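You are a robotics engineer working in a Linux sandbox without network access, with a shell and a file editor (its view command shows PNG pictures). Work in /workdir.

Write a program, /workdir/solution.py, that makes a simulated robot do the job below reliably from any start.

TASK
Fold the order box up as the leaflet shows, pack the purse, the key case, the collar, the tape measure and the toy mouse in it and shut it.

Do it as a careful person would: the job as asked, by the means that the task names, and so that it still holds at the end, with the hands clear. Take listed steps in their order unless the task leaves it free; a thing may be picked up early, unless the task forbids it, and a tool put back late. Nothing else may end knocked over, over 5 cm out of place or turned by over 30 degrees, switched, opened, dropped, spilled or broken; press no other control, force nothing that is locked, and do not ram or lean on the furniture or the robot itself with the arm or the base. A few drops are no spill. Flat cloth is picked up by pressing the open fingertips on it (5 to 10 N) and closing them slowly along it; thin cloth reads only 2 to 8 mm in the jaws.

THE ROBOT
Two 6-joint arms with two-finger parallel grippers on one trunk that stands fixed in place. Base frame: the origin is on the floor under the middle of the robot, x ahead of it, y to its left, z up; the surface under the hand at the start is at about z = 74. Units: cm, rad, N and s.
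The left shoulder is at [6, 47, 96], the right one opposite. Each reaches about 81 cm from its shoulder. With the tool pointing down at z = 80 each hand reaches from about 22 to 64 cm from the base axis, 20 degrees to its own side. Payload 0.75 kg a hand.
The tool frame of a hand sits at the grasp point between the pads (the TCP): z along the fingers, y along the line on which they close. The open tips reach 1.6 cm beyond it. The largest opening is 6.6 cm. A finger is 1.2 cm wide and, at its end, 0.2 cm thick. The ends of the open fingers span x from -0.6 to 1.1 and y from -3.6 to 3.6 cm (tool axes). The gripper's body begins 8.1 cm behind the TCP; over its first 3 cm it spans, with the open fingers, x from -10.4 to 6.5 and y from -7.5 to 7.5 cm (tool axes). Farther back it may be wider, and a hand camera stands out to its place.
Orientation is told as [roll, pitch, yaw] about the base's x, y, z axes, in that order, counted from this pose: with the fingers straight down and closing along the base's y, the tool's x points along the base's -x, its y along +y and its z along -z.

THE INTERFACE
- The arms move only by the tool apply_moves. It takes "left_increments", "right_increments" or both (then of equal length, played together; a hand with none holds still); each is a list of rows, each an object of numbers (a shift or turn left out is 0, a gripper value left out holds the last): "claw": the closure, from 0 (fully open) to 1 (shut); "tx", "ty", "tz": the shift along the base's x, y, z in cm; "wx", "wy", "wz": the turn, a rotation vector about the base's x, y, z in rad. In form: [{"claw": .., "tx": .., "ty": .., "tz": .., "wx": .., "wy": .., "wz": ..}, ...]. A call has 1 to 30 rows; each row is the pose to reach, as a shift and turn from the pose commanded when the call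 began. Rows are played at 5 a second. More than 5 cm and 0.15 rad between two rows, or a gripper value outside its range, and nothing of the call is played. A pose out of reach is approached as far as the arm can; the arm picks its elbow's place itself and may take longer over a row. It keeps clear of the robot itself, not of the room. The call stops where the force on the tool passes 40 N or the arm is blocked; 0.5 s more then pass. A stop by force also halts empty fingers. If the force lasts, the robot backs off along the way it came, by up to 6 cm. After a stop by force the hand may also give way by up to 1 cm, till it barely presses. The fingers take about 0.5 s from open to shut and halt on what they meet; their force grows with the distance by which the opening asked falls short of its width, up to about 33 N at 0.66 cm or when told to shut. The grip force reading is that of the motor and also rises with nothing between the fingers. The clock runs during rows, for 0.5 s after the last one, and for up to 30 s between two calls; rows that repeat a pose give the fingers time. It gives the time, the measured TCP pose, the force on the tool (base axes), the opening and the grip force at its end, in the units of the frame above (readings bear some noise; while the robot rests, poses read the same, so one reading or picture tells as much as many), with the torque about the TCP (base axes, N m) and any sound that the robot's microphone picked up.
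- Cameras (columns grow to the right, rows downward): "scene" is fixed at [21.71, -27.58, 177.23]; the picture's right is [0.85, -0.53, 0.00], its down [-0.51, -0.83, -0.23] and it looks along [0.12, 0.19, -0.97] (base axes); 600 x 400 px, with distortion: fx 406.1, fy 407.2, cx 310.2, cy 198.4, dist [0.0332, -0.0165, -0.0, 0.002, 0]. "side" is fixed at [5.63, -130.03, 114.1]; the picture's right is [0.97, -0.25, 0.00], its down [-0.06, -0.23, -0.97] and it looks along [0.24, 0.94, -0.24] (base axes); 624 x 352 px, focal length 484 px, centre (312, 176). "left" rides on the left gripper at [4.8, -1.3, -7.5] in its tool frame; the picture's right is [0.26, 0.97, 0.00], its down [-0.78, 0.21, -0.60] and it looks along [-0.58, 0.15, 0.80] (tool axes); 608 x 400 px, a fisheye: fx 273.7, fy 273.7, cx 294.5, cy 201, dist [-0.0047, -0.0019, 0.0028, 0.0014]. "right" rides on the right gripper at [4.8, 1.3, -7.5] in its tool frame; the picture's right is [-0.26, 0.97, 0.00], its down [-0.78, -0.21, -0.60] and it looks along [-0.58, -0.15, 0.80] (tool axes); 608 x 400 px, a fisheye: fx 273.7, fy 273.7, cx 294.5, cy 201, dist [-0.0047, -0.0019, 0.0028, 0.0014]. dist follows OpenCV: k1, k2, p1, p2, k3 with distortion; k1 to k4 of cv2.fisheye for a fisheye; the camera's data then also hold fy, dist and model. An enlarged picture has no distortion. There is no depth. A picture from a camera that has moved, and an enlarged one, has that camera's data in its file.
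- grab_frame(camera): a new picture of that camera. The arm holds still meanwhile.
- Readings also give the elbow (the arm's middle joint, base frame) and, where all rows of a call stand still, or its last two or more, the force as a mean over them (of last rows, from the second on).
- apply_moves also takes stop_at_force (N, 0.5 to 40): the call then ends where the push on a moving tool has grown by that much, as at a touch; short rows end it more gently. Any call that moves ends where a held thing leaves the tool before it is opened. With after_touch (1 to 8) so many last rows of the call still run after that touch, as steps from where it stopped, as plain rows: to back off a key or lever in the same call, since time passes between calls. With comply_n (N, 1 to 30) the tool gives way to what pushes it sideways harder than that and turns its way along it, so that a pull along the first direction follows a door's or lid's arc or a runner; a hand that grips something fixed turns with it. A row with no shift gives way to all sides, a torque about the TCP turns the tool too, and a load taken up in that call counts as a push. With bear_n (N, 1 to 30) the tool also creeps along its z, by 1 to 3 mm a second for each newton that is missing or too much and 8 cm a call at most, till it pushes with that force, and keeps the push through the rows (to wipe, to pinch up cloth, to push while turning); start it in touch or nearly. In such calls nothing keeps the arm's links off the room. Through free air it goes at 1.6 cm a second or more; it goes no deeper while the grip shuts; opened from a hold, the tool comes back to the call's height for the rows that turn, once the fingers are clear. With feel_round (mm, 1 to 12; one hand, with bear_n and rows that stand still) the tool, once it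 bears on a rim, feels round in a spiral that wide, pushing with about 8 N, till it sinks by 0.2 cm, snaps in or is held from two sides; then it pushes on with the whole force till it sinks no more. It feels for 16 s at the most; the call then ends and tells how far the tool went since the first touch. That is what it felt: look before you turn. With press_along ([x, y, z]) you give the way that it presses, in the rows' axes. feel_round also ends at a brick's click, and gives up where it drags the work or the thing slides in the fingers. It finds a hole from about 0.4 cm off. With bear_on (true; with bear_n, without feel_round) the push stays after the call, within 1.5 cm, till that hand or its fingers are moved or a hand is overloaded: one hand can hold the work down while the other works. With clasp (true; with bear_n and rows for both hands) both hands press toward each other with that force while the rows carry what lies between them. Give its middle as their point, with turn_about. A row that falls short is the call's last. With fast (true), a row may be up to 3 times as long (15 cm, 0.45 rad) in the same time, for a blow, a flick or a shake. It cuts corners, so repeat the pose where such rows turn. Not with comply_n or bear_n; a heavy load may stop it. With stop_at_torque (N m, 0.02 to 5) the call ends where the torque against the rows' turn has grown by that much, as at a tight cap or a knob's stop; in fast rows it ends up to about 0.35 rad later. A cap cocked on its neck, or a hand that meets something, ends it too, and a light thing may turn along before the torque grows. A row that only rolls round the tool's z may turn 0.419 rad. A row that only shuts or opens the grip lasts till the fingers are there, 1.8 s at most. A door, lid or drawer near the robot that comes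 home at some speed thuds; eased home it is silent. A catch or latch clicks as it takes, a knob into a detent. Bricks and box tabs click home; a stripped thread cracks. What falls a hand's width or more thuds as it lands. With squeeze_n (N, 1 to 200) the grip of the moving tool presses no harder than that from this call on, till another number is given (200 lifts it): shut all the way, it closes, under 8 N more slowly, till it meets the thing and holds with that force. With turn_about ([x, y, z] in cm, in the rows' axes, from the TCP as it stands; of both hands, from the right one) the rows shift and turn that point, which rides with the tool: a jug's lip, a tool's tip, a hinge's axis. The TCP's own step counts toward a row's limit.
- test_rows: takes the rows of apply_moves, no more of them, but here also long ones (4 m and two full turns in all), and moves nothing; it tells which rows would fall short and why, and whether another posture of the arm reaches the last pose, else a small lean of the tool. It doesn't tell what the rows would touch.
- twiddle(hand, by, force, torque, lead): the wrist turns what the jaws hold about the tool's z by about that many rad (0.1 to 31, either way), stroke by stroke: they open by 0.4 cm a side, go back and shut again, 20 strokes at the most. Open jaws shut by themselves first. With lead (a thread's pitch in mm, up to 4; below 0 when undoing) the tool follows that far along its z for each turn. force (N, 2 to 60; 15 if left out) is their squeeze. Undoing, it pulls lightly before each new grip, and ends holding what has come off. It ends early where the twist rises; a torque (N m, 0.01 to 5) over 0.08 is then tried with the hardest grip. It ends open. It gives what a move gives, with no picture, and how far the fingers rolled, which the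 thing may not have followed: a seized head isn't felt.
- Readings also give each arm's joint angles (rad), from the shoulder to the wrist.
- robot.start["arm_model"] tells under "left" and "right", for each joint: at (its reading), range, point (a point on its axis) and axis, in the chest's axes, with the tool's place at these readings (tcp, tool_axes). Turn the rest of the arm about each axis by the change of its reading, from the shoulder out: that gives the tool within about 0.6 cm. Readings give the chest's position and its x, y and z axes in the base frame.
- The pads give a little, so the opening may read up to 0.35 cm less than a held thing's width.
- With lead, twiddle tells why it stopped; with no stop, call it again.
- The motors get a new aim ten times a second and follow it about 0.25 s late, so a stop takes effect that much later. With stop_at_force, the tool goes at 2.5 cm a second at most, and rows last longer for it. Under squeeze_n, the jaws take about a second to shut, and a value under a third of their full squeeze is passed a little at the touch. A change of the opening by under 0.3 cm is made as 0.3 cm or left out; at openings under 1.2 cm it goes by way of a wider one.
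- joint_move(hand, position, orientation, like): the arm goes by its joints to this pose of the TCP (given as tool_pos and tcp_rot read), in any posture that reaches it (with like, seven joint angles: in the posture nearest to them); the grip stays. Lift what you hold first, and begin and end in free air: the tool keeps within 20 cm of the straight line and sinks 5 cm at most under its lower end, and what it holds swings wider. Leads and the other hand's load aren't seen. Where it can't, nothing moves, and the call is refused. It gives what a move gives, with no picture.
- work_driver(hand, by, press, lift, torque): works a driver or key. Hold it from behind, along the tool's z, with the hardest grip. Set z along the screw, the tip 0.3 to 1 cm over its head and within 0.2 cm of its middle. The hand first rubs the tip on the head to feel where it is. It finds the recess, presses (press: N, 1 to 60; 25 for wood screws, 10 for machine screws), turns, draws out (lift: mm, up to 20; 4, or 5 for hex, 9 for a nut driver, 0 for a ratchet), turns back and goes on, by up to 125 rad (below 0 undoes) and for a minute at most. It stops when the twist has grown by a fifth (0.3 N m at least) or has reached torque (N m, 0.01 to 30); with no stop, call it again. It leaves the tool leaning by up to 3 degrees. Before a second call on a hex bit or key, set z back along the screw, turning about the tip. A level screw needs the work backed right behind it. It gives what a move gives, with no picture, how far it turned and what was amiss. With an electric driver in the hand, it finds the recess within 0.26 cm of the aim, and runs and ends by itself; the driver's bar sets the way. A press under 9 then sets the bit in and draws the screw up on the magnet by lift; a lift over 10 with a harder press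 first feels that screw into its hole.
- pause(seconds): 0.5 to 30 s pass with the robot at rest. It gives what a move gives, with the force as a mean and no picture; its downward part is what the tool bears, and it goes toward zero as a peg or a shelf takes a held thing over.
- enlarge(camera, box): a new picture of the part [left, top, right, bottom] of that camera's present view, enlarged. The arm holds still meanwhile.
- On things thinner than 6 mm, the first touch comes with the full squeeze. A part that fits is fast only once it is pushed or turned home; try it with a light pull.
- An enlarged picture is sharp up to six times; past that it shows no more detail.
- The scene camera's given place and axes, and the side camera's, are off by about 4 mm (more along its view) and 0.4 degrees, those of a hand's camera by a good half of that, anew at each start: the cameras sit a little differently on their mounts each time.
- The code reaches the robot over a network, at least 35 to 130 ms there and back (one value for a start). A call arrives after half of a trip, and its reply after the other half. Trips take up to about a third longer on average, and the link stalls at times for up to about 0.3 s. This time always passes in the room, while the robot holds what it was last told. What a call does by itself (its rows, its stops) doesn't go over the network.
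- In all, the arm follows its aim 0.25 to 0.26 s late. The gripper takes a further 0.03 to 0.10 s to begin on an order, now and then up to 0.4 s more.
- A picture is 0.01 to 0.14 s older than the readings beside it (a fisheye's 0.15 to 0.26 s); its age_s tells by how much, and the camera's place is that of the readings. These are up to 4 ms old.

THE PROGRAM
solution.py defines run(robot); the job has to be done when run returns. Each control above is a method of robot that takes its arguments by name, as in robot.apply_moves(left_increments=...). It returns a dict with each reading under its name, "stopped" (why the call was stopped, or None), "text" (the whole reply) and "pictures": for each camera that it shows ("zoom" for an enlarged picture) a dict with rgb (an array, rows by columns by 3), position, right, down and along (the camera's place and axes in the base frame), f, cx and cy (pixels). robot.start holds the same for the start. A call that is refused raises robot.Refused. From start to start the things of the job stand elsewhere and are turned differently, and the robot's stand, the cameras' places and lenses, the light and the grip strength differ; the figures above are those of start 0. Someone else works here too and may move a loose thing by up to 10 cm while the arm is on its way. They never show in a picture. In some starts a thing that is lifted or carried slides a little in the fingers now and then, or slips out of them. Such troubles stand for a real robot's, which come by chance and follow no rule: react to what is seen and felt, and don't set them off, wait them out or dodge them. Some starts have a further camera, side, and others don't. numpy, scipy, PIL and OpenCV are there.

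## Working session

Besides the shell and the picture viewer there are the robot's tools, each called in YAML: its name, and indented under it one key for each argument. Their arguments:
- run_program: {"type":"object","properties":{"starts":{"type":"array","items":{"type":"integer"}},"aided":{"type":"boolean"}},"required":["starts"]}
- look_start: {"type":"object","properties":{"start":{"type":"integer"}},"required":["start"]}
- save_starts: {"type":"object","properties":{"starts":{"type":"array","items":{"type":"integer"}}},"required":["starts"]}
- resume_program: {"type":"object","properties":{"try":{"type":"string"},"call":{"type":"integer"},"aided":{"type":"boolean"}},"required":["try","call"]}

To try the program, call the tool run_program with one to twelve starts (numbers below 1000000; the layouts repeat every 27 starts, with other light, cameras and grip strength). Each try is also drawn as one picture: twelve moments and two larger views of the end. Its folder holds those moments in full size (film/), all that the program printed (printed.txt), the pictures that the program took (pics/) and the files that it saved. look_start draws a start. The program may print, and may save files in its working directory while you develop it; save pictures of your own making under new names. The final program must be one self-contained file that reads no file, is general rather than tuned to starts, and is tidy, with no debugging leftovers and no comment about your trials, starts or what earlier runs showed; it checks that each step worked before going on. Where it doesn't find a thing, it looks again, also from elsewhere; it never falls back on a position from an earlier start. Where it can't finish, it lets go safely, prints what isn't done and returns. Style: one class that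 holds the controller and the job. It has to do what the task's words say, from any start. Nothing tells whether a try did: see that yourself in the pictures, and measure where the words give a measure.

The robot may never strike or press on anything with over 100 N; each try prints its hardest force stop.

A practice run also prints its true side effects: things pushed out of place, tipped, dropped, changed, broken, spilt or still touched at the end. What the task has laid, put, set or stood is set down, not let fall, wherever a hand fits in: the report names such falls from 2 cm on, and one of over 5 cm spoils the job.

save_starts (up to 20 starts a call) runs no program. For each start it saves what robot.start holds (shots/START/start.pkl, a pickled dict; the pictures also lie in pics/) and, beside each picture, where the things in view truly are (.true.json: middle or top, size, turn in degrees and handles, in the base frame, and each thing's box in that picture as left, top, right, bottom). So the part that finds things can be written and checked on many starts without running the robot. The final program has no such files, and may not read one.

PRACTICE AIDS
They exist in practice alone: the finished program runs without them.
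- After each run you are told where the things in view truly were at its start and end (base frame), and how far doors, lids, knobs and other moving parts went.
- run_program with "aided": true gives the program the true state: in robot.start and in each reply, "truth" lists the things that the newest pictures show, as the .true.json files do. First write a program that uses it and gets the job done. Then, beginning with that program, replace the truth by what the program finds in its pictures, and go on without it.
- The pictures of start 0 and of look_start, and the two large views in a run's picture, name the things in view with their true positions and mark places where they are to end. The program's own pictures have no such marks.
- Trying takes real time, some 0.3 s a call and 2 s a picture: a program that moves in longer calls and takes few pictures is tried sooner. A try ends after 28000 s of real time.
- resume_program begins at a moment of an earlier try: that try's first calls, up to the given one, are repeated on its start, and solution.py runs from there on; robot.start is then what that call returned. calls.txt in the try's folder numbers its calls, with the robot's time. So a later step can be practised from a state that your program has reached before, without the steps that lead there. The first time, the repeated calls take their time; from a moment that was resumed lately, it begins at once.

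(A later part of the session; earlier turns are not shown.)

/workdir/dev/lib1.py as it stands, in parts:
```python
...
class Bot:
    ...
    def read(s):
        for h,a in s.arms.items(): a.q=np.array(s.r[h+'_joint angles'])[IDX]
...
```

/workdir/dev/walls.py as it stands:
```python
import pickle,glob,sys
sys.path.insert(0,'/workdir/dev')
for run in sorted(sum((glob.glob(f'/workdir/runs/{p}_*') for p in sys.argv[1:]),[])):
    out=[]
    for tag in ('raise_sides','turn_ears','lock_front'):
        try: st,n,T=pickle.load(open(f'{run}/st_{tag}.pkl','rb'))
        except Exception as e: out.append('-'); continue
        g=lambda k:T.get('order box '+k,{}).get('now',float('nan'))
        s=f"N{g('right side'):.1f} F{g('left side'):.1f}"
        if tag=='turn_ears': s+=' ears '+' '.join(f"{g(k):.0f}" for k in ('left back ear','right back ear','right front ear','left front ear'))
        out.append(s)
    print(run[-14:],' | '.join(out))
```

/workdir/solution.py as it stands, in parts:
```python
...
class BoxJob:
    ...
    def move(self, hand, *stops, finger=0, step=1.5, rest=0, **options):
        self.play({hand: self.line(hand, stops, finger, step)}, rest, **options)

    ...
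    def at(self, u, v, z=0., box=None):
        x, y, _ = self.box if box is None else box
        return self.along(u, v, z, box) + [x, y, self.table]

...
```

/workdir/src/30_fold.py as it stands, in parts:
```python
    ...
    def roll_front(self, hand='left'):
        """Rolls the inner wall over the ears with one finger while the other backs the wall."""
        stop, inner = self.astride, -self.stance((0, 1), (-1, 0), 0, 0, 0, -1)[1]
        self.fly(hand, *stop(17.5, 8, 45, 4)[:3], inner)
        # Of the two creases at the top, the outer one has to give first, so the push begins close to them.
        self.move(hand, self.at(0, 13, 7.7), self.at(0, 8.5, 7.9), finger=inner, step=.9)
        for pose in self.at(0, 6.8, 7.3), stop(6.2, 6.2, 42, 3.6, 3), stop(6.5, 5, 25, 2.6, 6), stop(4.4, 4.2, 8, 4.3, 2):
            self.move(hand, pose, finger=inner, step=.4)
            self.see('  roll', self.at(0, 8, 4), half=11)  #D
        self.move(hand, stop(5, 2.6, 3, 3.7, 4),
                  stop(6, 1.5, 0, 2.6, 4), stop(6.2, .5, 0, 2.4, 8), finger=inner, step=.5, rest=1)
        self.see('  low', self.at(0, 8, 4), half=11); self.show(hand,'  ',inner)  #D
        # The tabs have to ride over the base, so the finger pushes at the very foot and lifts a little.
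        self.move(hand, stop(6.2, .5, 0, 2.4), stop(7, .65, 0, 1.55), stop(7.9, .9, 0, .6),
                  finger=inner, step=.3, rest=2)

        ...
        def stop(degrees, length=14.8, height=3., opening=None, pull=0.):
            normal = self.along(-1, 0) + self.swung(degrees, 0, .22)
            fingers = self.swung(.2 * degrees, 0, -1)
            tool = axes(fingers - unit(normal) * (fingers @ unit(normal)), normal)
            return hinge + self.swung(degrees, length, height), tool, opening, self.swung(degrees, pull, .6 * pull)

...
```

run_program:
  starts: [117,89,127,128,129,130,131,132]
  aided: true

```text
start 117: the program ran to its end; ended at 847 s after 392 calls; force stops 0; side effects: order box is still touched; picture: runs/109_start117/film.png
truly, at the start (base frame, cm): order box middle [32.7, -17.1, 74.1], turned 160.0 degrees; purse middle [41.8, 8.5, 74.9], turned -178.0 degrees; order box inside top [32.7, -17.3, 74.2], turned 160.0 degrees; key case middle [43.4, 18.1, 74.9], turned 5.0 degrees; collar middle [25.2, 20.1, 74.8], turned -68.0 degrees; tape measure middle [57.0, 13.1, 74.8], turned -50.0 degrees; toy mouse middle [56.8, 0.8, 74.9], turned -140.0 degrees; order box front wall middle [36.5, -6.6, 74.1], turned to -0.0 degrees (shut 90.0, open 0.0); order box wall top middle [37.5, -3.9, 74.1], turned to -0.0 degrees (shut 90.0, open 0.0); order box inner wall middle [38.5, -1.2, 74.1], turned to -0.0 degrees (shut 90.0, open 0.0); order box right front ear middle [25.5, -2.7, 74.1], turned to -0.0 degrees (shut 90.0, open 0.0); order box right side middle [21.6, -13.1, 74.1], turned to -0.0 degrees (shut 90.0, open 0.0); order box left front ear middle [47.6, -10.7, 74.1], turned to -0.0 degrees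 (shut 90.0, open 0.0); order box left side middle [43.8, -21.2, 74.1], turned to -0.0 degrees (shut 90.0, open 0.0); order box back wall middle [28.9, -27.6, 74.1], turned to -0.0 degrees (shut 90.0, open 0.0); brass paw type middle [28.8, 30.0, 75.1], turned -90.0 degrees
truly, at the end (base frame, cm): order box middle [41.2, -7.9, 74.1], turned 180.0 degrees; purse middle [51.3, 20.5, 74.9], turned -169.0 degrees; order box inside top [41.2, -8.0, 74.2], turned 180.0 degrees; key case middle [43.4, 18.1, 74.9], turned 5.0 degrees; collar middle [25.2, 20.1, 74.8], turned -68.0 degrees; tape measure middle [57.0, 13.1, 74.8], turned -50.0 degrees; toy mouse middle [40.5, 25.1, 74.9], turned -152.0 degrees; order box back wall middle [41.1, -19.1, 74.1], turned to 0.1 degrees (shut 90.0, open 0.0); order box right back ear middle [34.9, -16.3, 76.8], turned to 87.3 degrees (shut 90.0, open 0.0); order box left back ear middle [47.4, -16.3, 76.8], turned to 86.4 degrees (shut 90.0, open 0.0); order box right side middle [32.1, -7.9, 76.8], turned to 90.0 degrees (shut 90.0, open 0.0); order box left side middle [50.3, -7.9, 76.8], turned to 89.9 degrees (shut 90.0, open 0.0); order box inner wall middle [41.2, 0.1, 76.9], turned to 91.8 degrees (shut 90.0, open 0.0); order box front wall middle [41.2, 0.6, 76.8], turned to 89.5 degrees (shut 90.0, open 0.0); order box wall top middle [41.2, 0.3, 79.5], turned to 87.4 degrees (shut 90.0, open 0.0); order box right front ear middle [35.0, 0.3, 76.8], turned to 89.6 degrees (shut 90.0, open 0.0)
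truly, parts that move: order box front wall turns from 90 (shut) to 0 (open) degrees: -0 at the start, -0.2 to 90.5 on the way, 89.5 at the end; order box wall top turns from 90 (shut) to 0 (open) degrees: -0 at the start, -0.2 to 100.2 on the way, 87.4 at the end; order box inner wall turns from 90 (shut) to 0 (open) degrees: -0 at the start, -0.2 to 104.7 on the way, 91.8 at the end; order box right front ear turns from 90 (shut) to 0 (open) degrees: -0 at the start, -32.5 to 155.6 on the way, 89.6 at the end; order box right side turns from 90 (shut) to 0 (open) degrees: -0 at the start, -0 to 151.1 on the way, 90 at the end; order box left front ear turns from 90 (shut) to 0 (open) degrees: -0 at the start, -32.2 to 151.7 on the way, 89.9 at the end; order box left side turns from 90 (shut) to 0 (open) degrees: -0 at the start, -0 to 151.2 on the way, 89.9 at the end; order box back wall turns from 90 (shut) to 0 (open) degrees: -0 at the start, -0.2 to 1 on the way, 0.1 at the end

start 89: the program ran to its end; ended at 914 s after 434 calls; force stops 0; side effects: order box is still touched; picture: runs/109_start89/film.png
truly, at the start (base frame, cm): order box middle [35.6, -26.8, 74.1], turned -149.0 degrees; purse middle [24.8, 12.1, 74.9], turned 122.0 degrees; order box inside top [35.6, -26.9, 74.2], turned -149.0 degrees; key case middle [36.4, 0.9, 74.9], turned 31.0 degrees; collar middle [25.7, 2.5, 74.8], turned -122.0 degrees; tape measure middle [50.7, 11.5, 74.8], turned 25.0 degrees; toy mouse middle [38.0, 12.0, 74.9], turned 65.0 degrees; order box left side middle [45.7, -20.8, 74.1], turned to -0.0 degrees (shut 90.0, open 0.0); order box left front ear middle [40.0, -11.2, 74.1], turned to -0.0 degrees (shut 90.0, open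 0.0); order box front wall middle [29.9, -17.2, 74.1], turned to -0.0 degrees (shut 90.0, open 0.0); order box left back ear middle [51.4, -30.3, 74.1], turned to 0.0 degrees (shut 90.0, open 0.0); order box back wall middle [41.3, -36.4, 74.1], turned to -0.0 degrees (shut 90.0, open 0.0); order box wall top middle [28.4, -14.7, 74.1], turned to -0.0 degrees (shut 90.0, open 0.0); order box inner wall middle [26.9, -12.2, 74.1], turned to -0.0 degrees (shut 90.0, open 0.0); order box right side middle [25.4, -32.9, 74.1], turned to -0.0 degrees (shut 90.0, open 0.0); brass e type middle [36.8, 20.0, 75.1], turned -90.0 degrees
truly, at the end (base frame, cm): order box middle [39.8, -8.7, 74.1], turned -180.0 degrees; purse middle [42.0, 25.5, 74.9], turned 130.0 degrees; order box inside top [39.8, -8.8, 74.2], turned -180.0 degrees; key case middle [34.9, 39.7, 74.9], turned 30.0 degrees; collar middle [50.1, 20.0, 74.8], turned -131.0 degrees; tape measure middle [50.7, 26.7, 74.8], turned 15.0 degrees; toy mouse middle [34.8, 30.1, 74.9], turned 72.0 degrees; order box back wall middle [39.9, -19.9, 74.1], turned to 0.1 degrees (shut 90.0, open 0.0); order box right back ear middle [33.6, -17.0, 76.8], turned to 89.9 degrees (shut 90.0, open 0.0); order box left back ear middle [46.1, -17.0, 76.8], turned to 87.7 degrees (shut 90.0, open 0.0); order box right side middle [30.7, -8.7, 76.8], turned to 89.2 degrees (shut 90.0, open 0.0); order box left side middle [48.9, -8.7, 76.8], turned to 90.0 degrees (shut 90.0, open 0.0); order box inner wall middle [39.8, -0.8, 76.9], turned to 90.9 degrees (shut 90.0, open 0.0); order box front wall middle [39.8, -0.2, 76.8], turned to 89.5 degrees (shut 90.0, open 0.0); order box wall top middle [39.8, -0.5, 79.5], turned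 to 88.4 degrees (shut 90.0, open 0.0); order box right front ear middle [33.6, -0.5, 76.8], turned to 89.6 degrees (shut 90.0, open 0.0)
truly, parts that move: order box left side turns from 90 (shut) to 0 (open) degrees: -0 at the start, -0 to 153 on the way, 90 at the end; order box left front ear turns from 90 (shut) to 0 (open) degrees: -0 at the start, -41 to 152.4 on the way, 89.6 at the end; order box front wall turns from 90 (shut) to 0 (open) degrees: -0 at the start, -0.2 to 90.5 on the way, 89.5 at the end; order box left back ear turns from 90 (shut) to 0 (open) degrees: 0 at the start, -40.9 to 153.8 on the way, 87.7 at the end; order box back wall turns from 90 (shut) to 0 (open) degrees: -0 at the start, -0.4 to 0.6 on the way, 0.1 at the end; order box wall top turns from 90 (shut) to 0 (open) degrees: -0 at the start, -0.1 to 100.9 on the way, 88.4 at the end; order box inner wall turns from 90 (shut) to 0 (open) degrees: -0 at the start, -0.2 to 97.5 on the way, 90.9 at the end; order box right side turns from 90 (shut) to 0 (open) degrees: -0 at the start, -0 to 148.3 on the way, 89.2 at the end

start 127: the program ran to its end; ended at 905 s after 435 calls; force stops 0; side effects: order box is still touched; picture: runs/109_start127/film.png
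truly, at the start (base frame, cm): order box middle [40.3, -15.5, 74.1], turned -176.0 degrees; purse middle [61.7, 9.2, 74.9], turned 176.0 degrees; order box inside top [40.3, -15.6, 74.2], turned -176.0 degrees; key case middle [37.3, 10.4, 74.9], turned -8.0 degrees; collar middle [24.5, 4.7, 74.8], turned -133.0 degrees; tape measure middle [51.9, 10.2, 74.8], turned 99.0 degrees; toy mouse middle [60.1, -6.5, 74.9], turned -5.0 degrees; brass paw type middle [33.8, 20.0, 75.1], turned -90.0 degrees; brass e type middle [41.8, 20.0, 75.1], turned -90.0 degrees; brass h type middle [33.8, 25.5, 75.1], turned -90.0 degrees; order box inner wall middle [39.2, 1.4, 74.1], turned to -0.0 degrees (shut 90.0, open 0.0); brass s type middle [49.8, 20.0, 75.1], turned -90.0 degrees; order box wall top middle [39.4, -1.4, 74.1], turned to -0.0 degrees (shut 90.0, open 0.0); order box right side middle [28.5, -16.3, 74.1], turned to 0.0 degrees (shut 90.0, open 0.0); thumb nut middle [33.8, 34.0, 74.8], turned -90.0 degrees; order box front wall middle [39.6, -4.4, 74.1], turned to -0.0 degrees (shut 90.0, open 0.0)
truly, at the end (base frame, cm): order box middle [40.4, -8.7, 74.1], turned 179.0 degrees; purse middle [61.7, 9.2, 74.9], turned 176.0 degrees; order box inside top [40.4, -8.8, 74.2], turned 179.0 degrees; key case middle [40.6, 26.3, 74.9], turned -11.0 degrees; collar middle [54.3, 25.1, 74.8], turned -168.0 degrees; tape measure middle [47.5, 25.4, 74.8], turned 49.0 degrees; toy mouse middle [54.4, 17.0, 74.9], turned 9.0 degrees; order box back wall middle [40.1, -19.9, 74.1], turned to 0.1 degrees (shut 90.0, open 0.0); order box right back ear middle [34.0, -16.8, 76.8], turned to 89.3 degrees (shut 90.0, open 0.0); order box left back ear middle [46.4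, -17.3, 76.8], turned to 86.7 degrees (shut 90.0, open 0.0); order box right side middle [31.3, -8.5, 76.8], turned to 89.9 degrees (shut 90.0, open 0.0); order box left side middle [49.5, -9.0, 76.8], turned to 90.0 degrees (shut 90.0, open 0.0); order box inner wall middle [40.6, -0.8, 76.9], turned to 92.0 degrees (shut 90.0, open 0.0); order box front wall middle [40.6, -0.2, 76.8], turned to 89.5 degrees (shut 90.0, open 0.0); order box wall top middle [40.6, -0.5, 79.5], turned to 87.3 degrees (shut 90.0, open 0.0); order box right front ear middle [34.4, -0.3, 76.8], turned to 89.6 degrees (shut 90.0, open 0.0)
truly, parts that move: order box inner wall turns from 90 (shut) to 0 (open) degrees: -0 at the start, -0.2 to 107.5 on the way, 92 at the end; order box wall top turns from 90 (shut) to 0 (open) degrees: -0 at the start, -0.1 to 100.9 on the way, 87.3 at the end; order box right side turns from 90 (shut) to 0 (open) degrees: 0 at the start, 0 to 148.5 on the way, 89.9 at the end; order box front wall turns from 90 (shut) to 0 (open) degrees: -0 at the start, -0.2 to 90.5 on the way, 89.5 at the end; order box right lid wing turns from 90 (shut) to 0 (open) degrees: 0 at the start, 0 to 34.4 on the way, 12.8 at the end; order box lid flap turns from 90 (shut) to 0 (open) degrees: 0 at the start, 0 to 33.5 on the way, 12.4 at the end; order box lid turns from 90 (shut) to 0 (open) degrees: 0 at the start, -0.4 to 0.2 on the way, -0.1 at the end; order box right back ear turns from 90 (shut) to 0 (open) degrees: 0 at the start, -26.4 to 156.2 on the way, 89.3 at the end

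start 128: the program ran to its end; ended at 854 s after 393 calls; force stops 0; side effects: order box is still touched; picture: runs/109_start128/film.png
truly, at the start (base frame, cm): order box middle [45.4, 0.0, 74.1], turned -173.0 degrees; purse middle [52.1, 26.6, 74.9], turned 91.0 degrees; order box inside top [45.5, -0.1, 74.2], turned -173.0 degrees; key case middle [36.6, 23.7, 74.9], turned 36.0 degrees; collar middle [25.6, 13.0, 74.8], turned 126.0 degrees; tape measure middle [23.9, -6.4, 74.8], turned 127.0 degrees; toy mouse middle [65.0, 21.2, 74.9], turned 100.0 degrees; order box right side middle [33.7, -1.5, 74.1], turned to 0.0 degrees (shut 90.0, open 0.0); brass s type middle [44.8, 30.0, 75.1], turned -90.0 degrees; order box right back ear middle [35.2, -12.5, 74.1], turned to 0.0 degrees (shut 90.0, open 0.0); brass e type middle [36.8, 30.0, 75.1], turned -90.0 degrees; order box right front ear middle [32.3, 9.6, 74.1], turned to -0.0 degrees (shut 90.0, open 0.0); order box back wall middle [46.9, -11.0, 74.1], turned to -0.0 degrees (shut 90.0, open 0.0); type holder middle [42.8, 49.5, 76.0], turned -90.0 degrees; order box front wall middle [44.0, 11.1, 74.1], turned to -0.0 degrees (shut 90.0, open 0.0); type leaflet middle [66.7, 49.0, 87.3], turned -90.0 degrees
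truly, at the end (base frame, cm): order box middle [41.4, -8.1, 74.1], turned -180.0 degrees; purse middle [52.1, 26.6, 74.9], turned 91.0 degrees; order box inside top [41.4, -8.2, 74.2], turned -180.0 degrees; key case middle [36.6, 23.7, 74.9], turned 36.0 degrees; collar middle [44.7, 23.9, 74.8], turned 116.0 degrees; tape measure middle [54.0, 20.1, 74.8], turned 137.0 degrees; toy mouse middle [65.0, 21.2, 74.9], turned 100.0 degrees; order box back wall middle [41.4, -19.3, 74.1], turned to 0.1 degrees (shut 90.0, open 0.0); order box right back ear middle [35.2, -16.3, 76.8], turned to 89.5 degrees (shut 90.0, open 0.0); order box left back ear middle [47.7, -16.4, 76.8], turned to 87.3 degrees (shut 90.0, open 0.0); order box right side middle [32.3, -8.1, 76.8], turned to 90.0 degrees (shut 90.0, open 0.0); order box left side middle [50.5, -8.1, 76.8], turned to 90.0 degrees (shut 90.0, open 0.0); order box inner wall middle [41.4, -0.1, 76.9], turned to 91.8 degrees (shut 90.0, open 0.0); order box front wall middle [41.4, 0.4, 76.8], turned to 89.5 degrees (shut 90.0, open 0.0); order box wall top middle [41.4, 0.2, 79.5], turned to 87.4 degrees (shut 90.0, open 0.0); order box right front ear middle [35.2, 0.1, 76.8], turned to 89.6 degrees (shut 90.0, open 0.0)
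truly, parts that move: order box right side turns from 90 (shut) to 0 (open) degrees: 0 at the start, 0 to 150.9 on the way, 90 at the end; order box right back ear turns from 90 (shut) to 0 (open) degrees: 0 at the start, -31 to 153.7 on the way, 89.5 at the end; order box right front ear turns from 90 (shut) to 0 (open) degrees: -0 at the start, -31.1 to 154.4 on the way, 89.6 at the end; order box back wall turns from 90 (shut) to 0 (open) degrees: -0 at the start, -0.3 to 1 on the way, 0.1 at the end; order box front wall turns from 90 (shut) to 0 (open) degrees: -0 at the start, -0.2 to 90.5 on the way, 89.5 at the end; order box wall top turns from 90 (shut) to 0 (open) degrees: -0 at the start, -0.3 to 101.2 on the way, 87.4 at the end; order box inner wall turns from 90 (shut) to 0 (open) degrees: -0 at the start, -0.2 to 105.3 on the way, 91.8 at the end; order box left front ear turns from 90 (shut) to 0 (open) degrees: -0 at the start, -36.9 to 151.8 on the way, 90 at the end

start 129: the program ran to its end; ended at 777 s after 376 calls; force stops 0; side effects: order box is still touched; picture: runs/109_start129/film.png
truly, at the start (base frame, cm): order box middle [43.3, -11.5, 74.1], turned 166.0 degrees; purse middle [48.7, 18.1, 74.9], turned 61.0 degrees; order box inside top [43.3, -11.7, 74.2], turned 166.0 degrees; key case middle [38.7, 12.2, 74.9], turned 180.0 degrees; collar middle [31.6, 18.6, 74.8], turned 93.0 degrees; tape measure middle [57.2, 22.8, 74.8], turned 12.0 degrees; toy mouse middle [61.9, 15.1, 74.9], turned -55.0 degrees; brass e type middle [41.8, 30.0, 75.1], turned -90.0 degrees; brass paw type middle [33.8, 30.0, 75.1], turned -90.0 degrees; brass s type middle [49.8, 30.0, 75.1], turned -90.0 degrees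; brass h type middle [33.8, 35.5, 75.1], turned -90.0 degrees; order box right side middle [31.8, -8.8, 74.1], turned to 0.0 degrees (shut 90.0, open 0.0); order box inner wall middle [47.3, 5.0, 74.1], turned to -0.0 degrees (shut 90.0, open 0.0); order box right back ear middle [29.2, -19.5, 74.1], turned to 0.0 degrees (shut 90.0, open 0.0); order box right front ear middle [34.5, 2.1, 74.1], turned to -0.0 degrees (shut 90.0, open 0.0); order box wall top middle [46.6, 2.2, 74.1], turned to -0.0 degrees (shut 90.0, open 0.0)
truly, at the end (base frame, cm): order box middle [41.2, -8.2, 74.1], turned 179.0 degrees; purse middle [48.7, 18.1, 74.9], turned 61.0 degrees; order box inside top [41.2, -8.3, 74.2], turned 179.0 degrees; key case middle [41.1, 20.1, 74.9], turned 171.0 degrees; collar middle [31.6, 18.6, 74.8], turned 93.0 degrees; tape measure middle [57.2, 22.8, 74.8], turned 12.0 degrees; toy mouse middle [61.9, 15.1, 74.9], turned -55.0 degrees; order box back wall middle [41.0, -19.4, 74.1], turned to 0.1 degrees (shut 90.0, open 0.0); order box left back ear middle [47.3, -16.7, 76.8], turned to 85.6 degrees (shut 90.0, open 0.0); order box right back ear middle [34.8, -16.5, 76.8], turned to 86.8 degrees (shut 90.0, open 0.0); order box left side middle [50.3, -8.3, 76.8], turned to 90.0 degrees (shut 90.0, open 0.0); order box right side middle [32.1, -8.1, 76.8], turned to 90.0 degrees (shut 90.0, open 0.0); order box inner wall middle [41.2, -0.2, 76.9], turned to 91.2 degrees (shut 90.0, open 0.0); order box front wall middle [41.2, 0.3, 76.8], turned to 89.5 degrees (shut 90.0, open 0.0); order box wall top middle [41.2, 0.1, 79.5], turned to 88.1 degrees (shut 90.0, open 0.0); order box left front ear middle [47.4, 0.0, 76.8], turned to 89.6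 degrees (shut 90.0, open 0.0)
truly, parts that move: order box right side turns from 90 (shut) to 0 (open) degrees: 0 at the start, 0 to 150.3 on the way, 90 at the end; order box inner wall turns from 90 (shut) to 0 (open) degrees: -0 at the start, -0 to 98.6 on the way, 91.2 at the end; order box right back ear turns from 90 (shut) to 0 (open) degrees: 0 at the start, -28 to 152.8 on the way, 86.8 at the end; order box right front ear turns from 90 (shut) to 0 (open) degrees: -0 at the start, -28 to 155.8 on the way, 89.6 at the end; order box wall top turns from 90 (shut) to 0 (open) degrees: -0 at the start, -0.4 to 101.5 on the way, 88.1 at the end; order box lid flap turns from 90 (shut) to 0 (open) degrees: 0 at the start, 0 to 33 on the way, 11.9 at the end; order box right lid wing turns from 90 (shut) to 0 (open) degrees: 0 at the start, 0 to 35.1 on the way, 13.6 at the end; order box front wall turns from 90 (shut) to 0 (open) degrees: -0 at the start, -0.2 to 90.5 on the way, 89.5 at the end

start 130: the program ran to its end; ended at 850 s after 410 calls; force stops 0; side effects: order box is still touched; picture: runs/109_start130/film.png
truly, at the start (base frame, cm): order box middle [38.1, -2.8, 74.1], turned -177.0 degrees; purse middle [35.9, 19.2, 75.1], turned 79.0 degrees; order box inside top [38.1, -2.9, 74.2], turned -177.0 degrees; key case middle [56.8, 24.5, 74.9], turned 167.0 degrees; collar middle [28.4, 17.0, 75.0], turned 121.0 degrees; tape measure middle [61.3, 9.0, 74.8], turned -179.0 degrees; toy mouse middle [42.7, 18.5, 75.0], turned -14.0 degrees; order box right side middle [26.3, -3.4, 74.1], turned to 0.0 degrees (shut 90.0, open 0.0); order box front wall middle [37.5, 8.4, 74.1], turned to -0.0 degrees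 (shut 90.0, open 0.0); order box back wall middle [38.7, -13.9, 74.1], turned to -0.0 degrees (shut 90.0, open 0.0); order box wall top middle [37.3, 11.3, 74.1], turned to -0.0 degrees (shut 90.0, open 0.0); order box right front ear middle [25.7, 7.7, 74.1], turned to -0.0 degrees (shut 90.0, open 0.0); order box left side middle [49.9, -2.1, 74.1], turned to -0.0 degrees (shut 90.0, open 0.0); order box right back ear middle [27.0, -14.5, 74.1], turned to 0.0 degrees (shut 90.0, open 0.0); brass h type middle [33.8, 30.5, 75.1], turned -90.0 degrees; order box inner wall middle [37.1, 14.2, 74.1], turned to -0.0 degrees (shut 90.0, open 0.0)
truly, at the end (base frame, cm): order box middle [40.9, -8.5, 74.1], turned -180.0 degrees; purse middle [35.7, 19.3, 74.9], turned 75.0 degrees; order box inside top [40.9, -8.6, 74.2], turned -180.0 degrees; key case middle [56.8, 24.5, 74.9], turned 167.0 degrees; collar middle [45.0, 21.3, 74.8], turned 102.0 degrees; tape measure middle [61.3, 9.0, 74.8], turned -179.0 degrees; toy mouse middle [55.2, 16.9, 74.9], turned -10.0 degrees; order box back wall middle [40.9, -19.6, 74.1], turned to 0.1 degrees (shut 90.0, open 0.0); order box right back ear middle [34.7, -16.9, 76.8], turned to 86.8 degrees (shut 90.0, open 0.0); order box left back ear middle [47.1, -16.8, 76.8], turned to 87.1 degrees (shut 90.0, open 0.0); order box right side middle [31.8, -8.5, 76.8], turned to 90.0 degrees (shut 90.0, open 0.0); order box left side middle [50.0, -8.4, 76.8], turned to 90.0 degrees (shut 90.0, open 0.0); order box inner wall middle [40.9, -0.5, 76.9], turned to 91.8 degrees (shut 90.0, open 0.0); order box front wall middle [40.9, 0.0, 76.8], turned to 89.5 degrees (shut 90.0, open 0.0); order box wall top middle [40.9, -0.2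, 79.5], turned to 87.5 degrees (shut 90.0, open 0.0); order box right front ear middle [34.7, -0.2, 76.8], turned to 89.6 degrees (shut 90.0, open 0.0)
truly, parts that move: order box right side turns from 90 (shut) to 0 (open) degrees: 0 at the start, 0 to 150.7 on the way, 90 at the end; order box front wall turns from 90 (shut) to 0 (open) degrees: -0 at the start, -0.2 to 90.5 on the way, 89.5 at the end; order box back wall turns from 90 (shut) to 0 (open) degrees: -0 at the start, -0.2 to 1.6 on the way, 0.1 at the end; order box wall top turns from 90 (shut) to 0 (open) degrees: -0 at the start, -0.3 to 100.4 on the way, 87.5 at the end; order box right front ear turns from 90 (shut) to 0 (open) degrees: -0 at the start, -30.1 to 153.3 on the way, 89.6 at the end; order box left side turns from 90 (shut) to 0 (open) degrees: -0 at the start, -0 to 151.8 on the way, 90 at the end; order box right back ear turns from 90 (shut) to 0 (open) degrees: 0 at the start, -30 to 152.6 on the way, 86.8 at the end; order box inner wall turns from 90 (shut) to 0 (open) degrees: -0 at the start, -0 to 106.5 on the way, 91.8 at the end

start 131: the program ran to its end; ended at 880 s after 434 calls; force stops 0; side effects: order box is still touched; picture: runs/109_start131/film.png
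truly, at the start (base frame, cm): order box middle [45.0, -1.7, 74.1], turned -180.0 degrees; purse middle [48.9, 27.1, 74.9], turned 50.0 degrees; order box inside top [45.0, -1.9, 74.2], turned -180.0 degrees; key case middle [32.9, 24.2, 74.9], turned -98.0 degrees; collar middle [24.9, 24.8, 74.8], turned 130.0 degrees; tape measure middle [40.2, 25.7, 74.8], turned 151.0 degrees; toy mouse middle [58.0, 17.0, 74.9], turned 175.0 degrees; order box right side middle [33.2, -1.7, 74.1], turned to 0.0 degrees (shut 90.0, open 0.0); order box right back ear middle [33.2, -12.8, 74.1], turned to 0.0 degrees (shut 90.0, open 0.0); order box right front ear middle [33.2, 9.4, 74.1], turned to -0.0 degrees (shut 90.0, open 0.0); order box back wall middle [45.0, -12.9, 74.1], turned to -0.0 degrees (shut 90.0, open 0.0); order box front wall middle [45.0, 9.4, 74.1], turned to -0.0 degrees (shut 90.0, open 0.0); brass h type middle [28.8, 40.5, 75.1], turned -90.0 degrees; brass e type middle [36.8, 35.0, 75.1], turned -90.0 degrees; thumb nut middle [28.8, 49.0, 74.8], turned -90.0 degrees; brass paw type middle [28.8, 35.0, 75.1], turned -90.0 degrees
truly, at the end (base frame, cm): order box middle [40.2, -7.9, 74.1], turned 178.0 degrees; purse middle [48.9, 27.1, 74.9], turned 50.0 degrees; order box inside top [40.2, -8.0, 74.2], turned 178.0 degrees; key case middle [32.9, 24.2, 74.9], turned -98.0 degrees; collar middle [24.9, 24.8, 74.8], turned 130.0 degrees; tape measure middle [40.2, 25.7, 74.8], turned 151.0 degrees; toy mouse middle [58.0, 17.0, 74.9], turned 175.0 degrees; order box back wall middle [39.7, -19.1, 74.1], turned to 0.1 degrees (shut 90.0, open 0.0); order box right back ear middle [33.6, -15.9, 76.8], turned to 88.7 degrees (shut 90.0,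 open 0.0); order box left back ear middle [46.1, -16.5, 76.8], turned to 87.2 degrees (shut 90.0, open 0.0); order box right side middle [31.1, -7.5, 76.8], turned to 89.9 degrees (shut 90.0, open 0.0); order box left side middle [49.3, -8.3, 76.8], turned to 89.9 degrees (shut 90.0, open 0.0); order box inner wall middle [40.5, 0.1, 76.9], turned to 91.4 degrees (shut 90.0, open 0.0); order box front wall middle [40.6, 0.6, 76.8], turned to 89.5 degrees (shut 90.0, open 0.0); order box wall top middle [40.6, 0.3, 79.5], turned to 87.9 degrees (shut 90.0, open 0.0); order box right front ear middle [34.4, 0.6, 76.8], turned to 89.6 degrees (shut 90.0, open 0.0)
truly, parts that move: order box right side turns from 90 (shut) to 0 (open) degrees: 0 at the start, 0 to 150.3 on the way, 89.9 at the end; order box right back ear turns from 90 (shut) to 0 (open) degrees: 0 at the start, -28.4 to 152.9 on the way, 88.7 at the end; order box right front ear turns from 90 (shut) to 0 (open) degrees: -0 at the start, -28.5 to 154.3 on the way, 89.6 at the end; order box back wall turns from 90 (shut) to 0 (open) degrees: -0 at the start, -0.2 to 0.2 on the way, 0.1 at the end; order box front wall turns from 90 (shut) to 0 (open) degrees: -0 at the start, -0.2 to 90.5 on the way, 89.5 at the end; order box wall top turns from 90 (shut) to 0 (open) degrees: -0 at the start, -0.2 to 99.7 on the way, 87.9 at the end; order box inner wall turns from 90 (shut) to 0 (open) degrees: -0 at the start, -0.3 to 101.7 on the way, 91.4 at the end; order box left front ear turns from 90 (shut) to 0 (open) degrees: -0 at the start, -28.6 to 152.3 on the way, 89.9 at the end

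start 132: the program ran to its end; ended at 834 s after 395 calls; force stops 0; side effects: order box is still touched; picture: runs/109_start132/film.png
truly, at the start (base frame, cm): order box middle [36.3, -14.3, 74.1], turned 177.0 degrees; purse middle [33.1, 18.6, 74.9], turned 84.0 degrees; order box inside top [36.3, -14.4, 74.2], turned 177.0 degrees; key case middle [51.0, 19.0, 74.9], turned 154.0 degrees; collar middle [35.1, 11.1, 74.8], turned -84.0 degrees; tape measure middle [42.2, 13.0, 74.8], turned 0.0 degrees; toy mouse middle [51.5, 12.5, 74.9], turned -175.0 degrees; order box right side middle [24.5, -13.8, 74.1], turned to 0.0 degrees (shut 90.0, open 0.0); order box front wall middle [36.9, -3.2, 74.1], turned to -0.0 degrees (shut 90.0, open 0.0); order box wall top middle [37.0, -0.2, 74.1], turned to -0.0 degrees (shut 90.0, open 0.0); order box right front ear middle [25.1, -2.6, 74.1], turned to -0.0 degrees (shut 90.0, open 0.0); order box back wall middle [35.8, -25.5, 74.1], turned to -0.0 degrees (shut 90.0, open 0.0); order box inner wall middle [37.1, 2.7, 74.1], turned to -0.0 degrees (shut 90.0, open 0.0); order box left side middle [48.1, -14.9, 74.1], turned to 0.0 degrees (shut 90.0, open 0.0); order box right back ear middle [24.0, -24.9, 74.1], turned to 0.0 degrees (shut 90.0, open 0.0); order box left front ear middle [48.6, -3.8, 74.1], turned to -0.0 degrees (shut 90.0, open 0.0)
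truly, at the end (base frame, cm): order box middle [39.5, -8.5, 74.1], turned 179.0 degrees; purse middle [33.1, 18.6, 74.9], turned 84.0 degrees; order box inside top [39.5, -8.6, 74.2], turned 179.0 degrees; key case middle [51.0, 19.0, 74.9], turned 154.0 degrees; collar middle [56.2, 12.8, 74.8], turned -92.0 degrees; tape measure middle [42.8, 19.6, 74.8], turned -9.0 degrees; toy mouse middle [48.8, 30.8, 74.9], turned -175.0 degrees; order box back wall middle [39.3, -19.6, 74.1], turned to 0.1 degrees (shut 90.0, open 0.0); order box left back ear middle [45.6, -16.9, 76.8], turned to 88.1 degrees (shut 90.0, open 0.0); order box right back ear middle [33.1, -16.8, 76.8], turned to 86.3 degrees (shut 90.0, open 0.0); order box left side middle [48.6, -8.6, 76.8], turned to 89.9 degrees (shut 90.0, open 0.0); order box right side middle [30.4, -8.3, 76.8], turned to 89.9 degrees (shut 90.0, open 0.0); order box inner wall middle [39.6, -0.5, 76.9], turned to 91.5 degrees (shut 90.0, open 0.0); order box front wall middle [39.6, 0.0, 76.8], turned to 89.5 degrees (shut 90.0, open 0.0); order box wall top middle [39.6, -0.2, 79.5], turned to 87.8 degrees (shut 90.0, open 0.0); order box left front ear middle [45.8, -0.3, 76.8], turned to 89.6 degrees (shut 90.0, open 0.0)
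truly, parts that move: order box right side turns from 90 (shut) to 0 (open) degrees: 0 at the start, 0 to 152 on the way, 89.9 at the end; order box front wall turns from 90 (shut) to 0 (open) degrees: -0 at the start, -0.2 to 90.5 on the way, 89.5 at the end; order box wall top turns from 90 (shut) to 0 (open) degrees: -0 at the start, -0.1 to 100.2 on the way, 87.8 at the end; order box right front ear turns from 90 (shut) to 0 (open) degrees: -0 at the start, -36.9 to 154.1 on the way, 89.6 at the end; order box back wall turns from 90 (shut) to 0 (open) degrees: -0 at the start, -0.2 to 0.9 on the way, 0.1 at the end; order box inner wall turns from 90 (shut) to 0 (open) degrees: -0 at the start, -0.2 to 98 on the way, 91.5 at the end; order box left side turns from 90 (shut) to 0 (open) degrees: 0 at the start, 0 to 149.3 on the way, 89.9 at the end; order box right back ear turns from 90 (shut) to 0 (open) degrees: 0 at the start, -36.8 to 151.5 on the way, 86.3 at the end
```

```bash
cd /workdir; python3 dev/walls.py 109; for r in runs/109_*; do echo $r $(grep -h 'JUDGE . inner' $r/log.txt | cut -c1-60) ; sed -n '/== lock_front/,$p' $r/log.txt | grep -E '^  (up|free|roll|low|pinched|wiped|seated|clicks)' | sed 's/\[[^]]*\] *-\?[0-9]* -\?[0-9]*//' | tr '\n' '|' | sed 's/  */ /g'; echo; done; grep -h -m1 crack runs/109_*/log.txt | cut -c1-170
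```

```text
s/109_start117 N90.2 F90.1 | N87.9 F88.4 ears 86 87 88 87 | N90.0 F89.9
s/109_start127 N88.6 F90.8 | N88.2 F89.5 ears 87 89 88 87 | N89.9 F90.0
s/109_start128 N90.0 F90.6 | N88.3 F89.7 ears 87 90 88 87 | N90.0 F90.0
s/109_start129 N89.6 F89.4 | N88.4 F87.8 ears 86 87 89 88 | N90.0 F90.0
s/109_start130 N89.9 F90.5 | N88.6 F89.1 ears 87 87 87 87 | N90.0 F90.0
s/109_start131 N89.7 F89.7 | N88.2 F89.0 ears 87 89 88 87 | N89.9 F89.9
s/109_start132 N90.7 F88.9 | N89.0 F87.7 ears 88 86 88 87 | N89.9 F89.9
ns/109_start89 N88.4 F91.2 | N87.8 F88.4 ears 88 90 89 87 | N89.2 F90.0
runs/109_start117
 up WT7 FW90 IW24 | free FW48 IW15 | roll WT18 FW90 IW33 | roll WT50 FW90 IW34 | roll WT92 FW88 IW34 | roll WT90 FW90 IW27 | low WT100 FW90 IW62 | pinched WT76 FW90 IW105 | wiped WT86 FW90 IW94 | seated WT87 FW90 IW92 | clicks 2|
runs/109_start127
 up WT7 IW20 FW90 | free IW13 FW47 | roll WT16 IW28 FW90 | roll WT46 IW29 FW90 | roll WT90 IW29 FW88 | roll WT92 IW23 FW90 | low WT101 IW61 FW90 | pinched WT73 IW108 FW90 | wiped WT86 IW94 FW90 | seated WT87 IW92 FW90 | clicks 2|
runs/109_start128
 up WT7 FW90 IW23 | free FW48 IW15 | roll WT19 FW90 IW32 | roll WT49 FW90 IW33 | roll WT88 FW88 IW33 | roll WT89 FW90 IW26 | low WT101 FW90 IW60 | pinched WT75 FW90 IW105 | wiped WT84 FW90 IW96 | seated WT87 FW90 IW92 | clicks 2|
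runs/109_start129
 up WT7 IW22 FW90 | free IW14 FW47 | roll WT16 IW30 FW90 | roll WT49 IW32 FW90 | roll WT93 IW32 FW88 | roll WT92 IW24 FW90 | low WT102 IW60 FW90 | pinched WT86 IW95 FW90 | wiped WT87 IW94 FW90 | seated WT88 IW91 FW90 | clicks 2|
runs/109_start130
 up WT7 FW89 IW23 | free FW47 IW14 | roll WT14 FW90 IW31 | roll WT45 FW90 IW33 | roll WT85 FW87 IW34 | roll WT89 FW90 IW27 | low WT100 FW90 IW62 | pinched WT74 FW90 IW106 | wiped WT86 FW90 IW95 | seated WT87 FW90 IW92 | clicks 2|
runs/109_start131
 up WT8 FW89 IW24 | free FW47 IW15 | roll WT16 FW90 IW32 | roll WT47 FW90 IW33 | roll WT90 FW88 IW32 | roll WT89 FW90 IW26 | low WT100 FW90 IW62 | pinched WT79 FW90 IW102 | wiped WT86 FW90 IW94 | seated WT88 FW90 IW92 | clicks 2|
runs/109_start132
 up WT8 FW90 IW20 | free FW48 IW12 | roll WT21 FW90 IW27 | roll WT56 FW90 IW28 | roll WT95 FW88 IW28 | roll WT94 FW90 IW21 | low WT100 FW90 IW62 | pinched WT83 FW90 IW98 | wiped WT88 FW90 IW92 | seated WT88 FW90 IW92 | clicks 2|
runs/109_start89
 up WT7 FW90 IW23 | free FW47 IW14 | roll WT18 FW90 IW31 | roll WT56 FW90 IW32 | roll WT96 FW89 IW30 | roll WT93 FW90 IW24 | low WT101 FW90 IW60 | pinched WT83 FW90 IW97 | wiped WT88 FW90 IW92 | seated WT88 FW90 IW91 | clicks 2|
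  crack 10 [-0.08  0.9  22.    6.11  6.08  6.5   6.46  6.08  6.05  5.54  5.28] g 7.7 F 14.0 [ 0.   0.1  0.1  0.1 -0.  -0.6]
  crack 10 [-0.19  1.2  22.    6.17  6.14  6.52  6.52  6.13  6.11  5.99  5.3 ] g 2.6 F 13.0 [ 0.1  0.4  0.4 -0.1 -0.5]
  crack 10 [-0.06  1.5  26.11  6.18  5.92  6.4   6.36  5.92  5.88  5.85  5.29] g 7.5 F 15.0 [ 0.4  0.2  0.2 -0.2]
  crack 10 [-0.06  2.1  28.37  6.13  5.42  5.79  5.78  5.33  5.25  5.25  5.18] g 1.8 F 16.0 [0.7 0.3]
  crack 10 [-0.02  1.5  22.    6.12  6.1   6.58  6.55  6.1   6.07  5.71  5.28] g 6.7 F 12.0 [ 0.1  0.1  0.1 -0.4]
  crack 10 [-0.08  0.9  22.    6.16  6.16  6.6   6.54  6.16  6.12  5.36  5.24] g 4.8 F 12.0 [ 0.1  0.1  0.2  0.1  0.  -0.6]
  crack 10 [-0.02  0.9  26.03  6.12  6.08  6.48  6.48  6.08  6.05  6.01  5.29] g 3.2 F 15.0 [ 0.3  0.3  0.3  0.2  0.2 -0.6]
  crack 10 [-0.23  1.5  22.29  6.26  6.23  6.58  6.58  6.23  6.19  5.56  5.25] g 4.0 F 11.0 [ 0.2  0.1  0.1 -0.4]
```

```bash
cd /workdir; python3 - <<'E'
p='src/30_fold.py'; s=open(p).read()
s=s.replace("""        for pose in self.at(0, 6.8, 7.3), stop(6.2, 6.2, 42, 3.6, 3), stop(6.5, 5, 25, 2.6, 6), stop(4.4, 4.2, 8, 4.3, 2):
""","""        for pose in (self.at(0, 6.8, 7.3), stop(6.2, 6.2, 42, 3.6, 3), stop(6.5, 5, 25, 2.6, 6),
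                     stop(4.4, 4.2, 8, 4.3, 2)):
""")
s=s.replace("""        self.move(hand, stop(5, 2.6, 3, 3.7, 4),
                  stop(6, 1.5, 0, 2.6, 4), stop(6.2, .5, 0, 2.4, 8), finger=inner, step=.5, rest=1)""","""        self.move(hand, stop(5, 2.6, 3, 3.7, 4), stop(6, 1.5, 0, 2.6, 4), stop(6.2, .5, 0, 2.4, 8),
                  finger=inner, step=.5, rest=1)""")
open(p,'w').write(s)
E
dev/final.sh; awk 'length>120{print FILENAME": "FNR": "length}' solution.py; grep -n '#D\|print(' solution.py; python3 -m pyflakes solution.py 2>&1 | head; wc -l solution.py; cp solution.py dev/final_110.py; rm -rf dev/src_110; cp -r src dev/src_110
```

```text
471:        print(f'Trying again, as {trouble}.')
788:    def footprint(self, panels):
793:        return ndimage.distance_transform_edt(1 - self.footprint(self.panels())) / 2
833:            heights = np.maximum(heights, (corners[:, 2].max() - self.table) * self.footprint([corners]))
1527:                print(f'Stopped, as {trouble}. Still to do: {", ".join(what for what, _ in steps[done:])}.')
1531:        print('The box is folded, packed and shut.')
python3.13: No module named pyflakes
1535 solution.py
```

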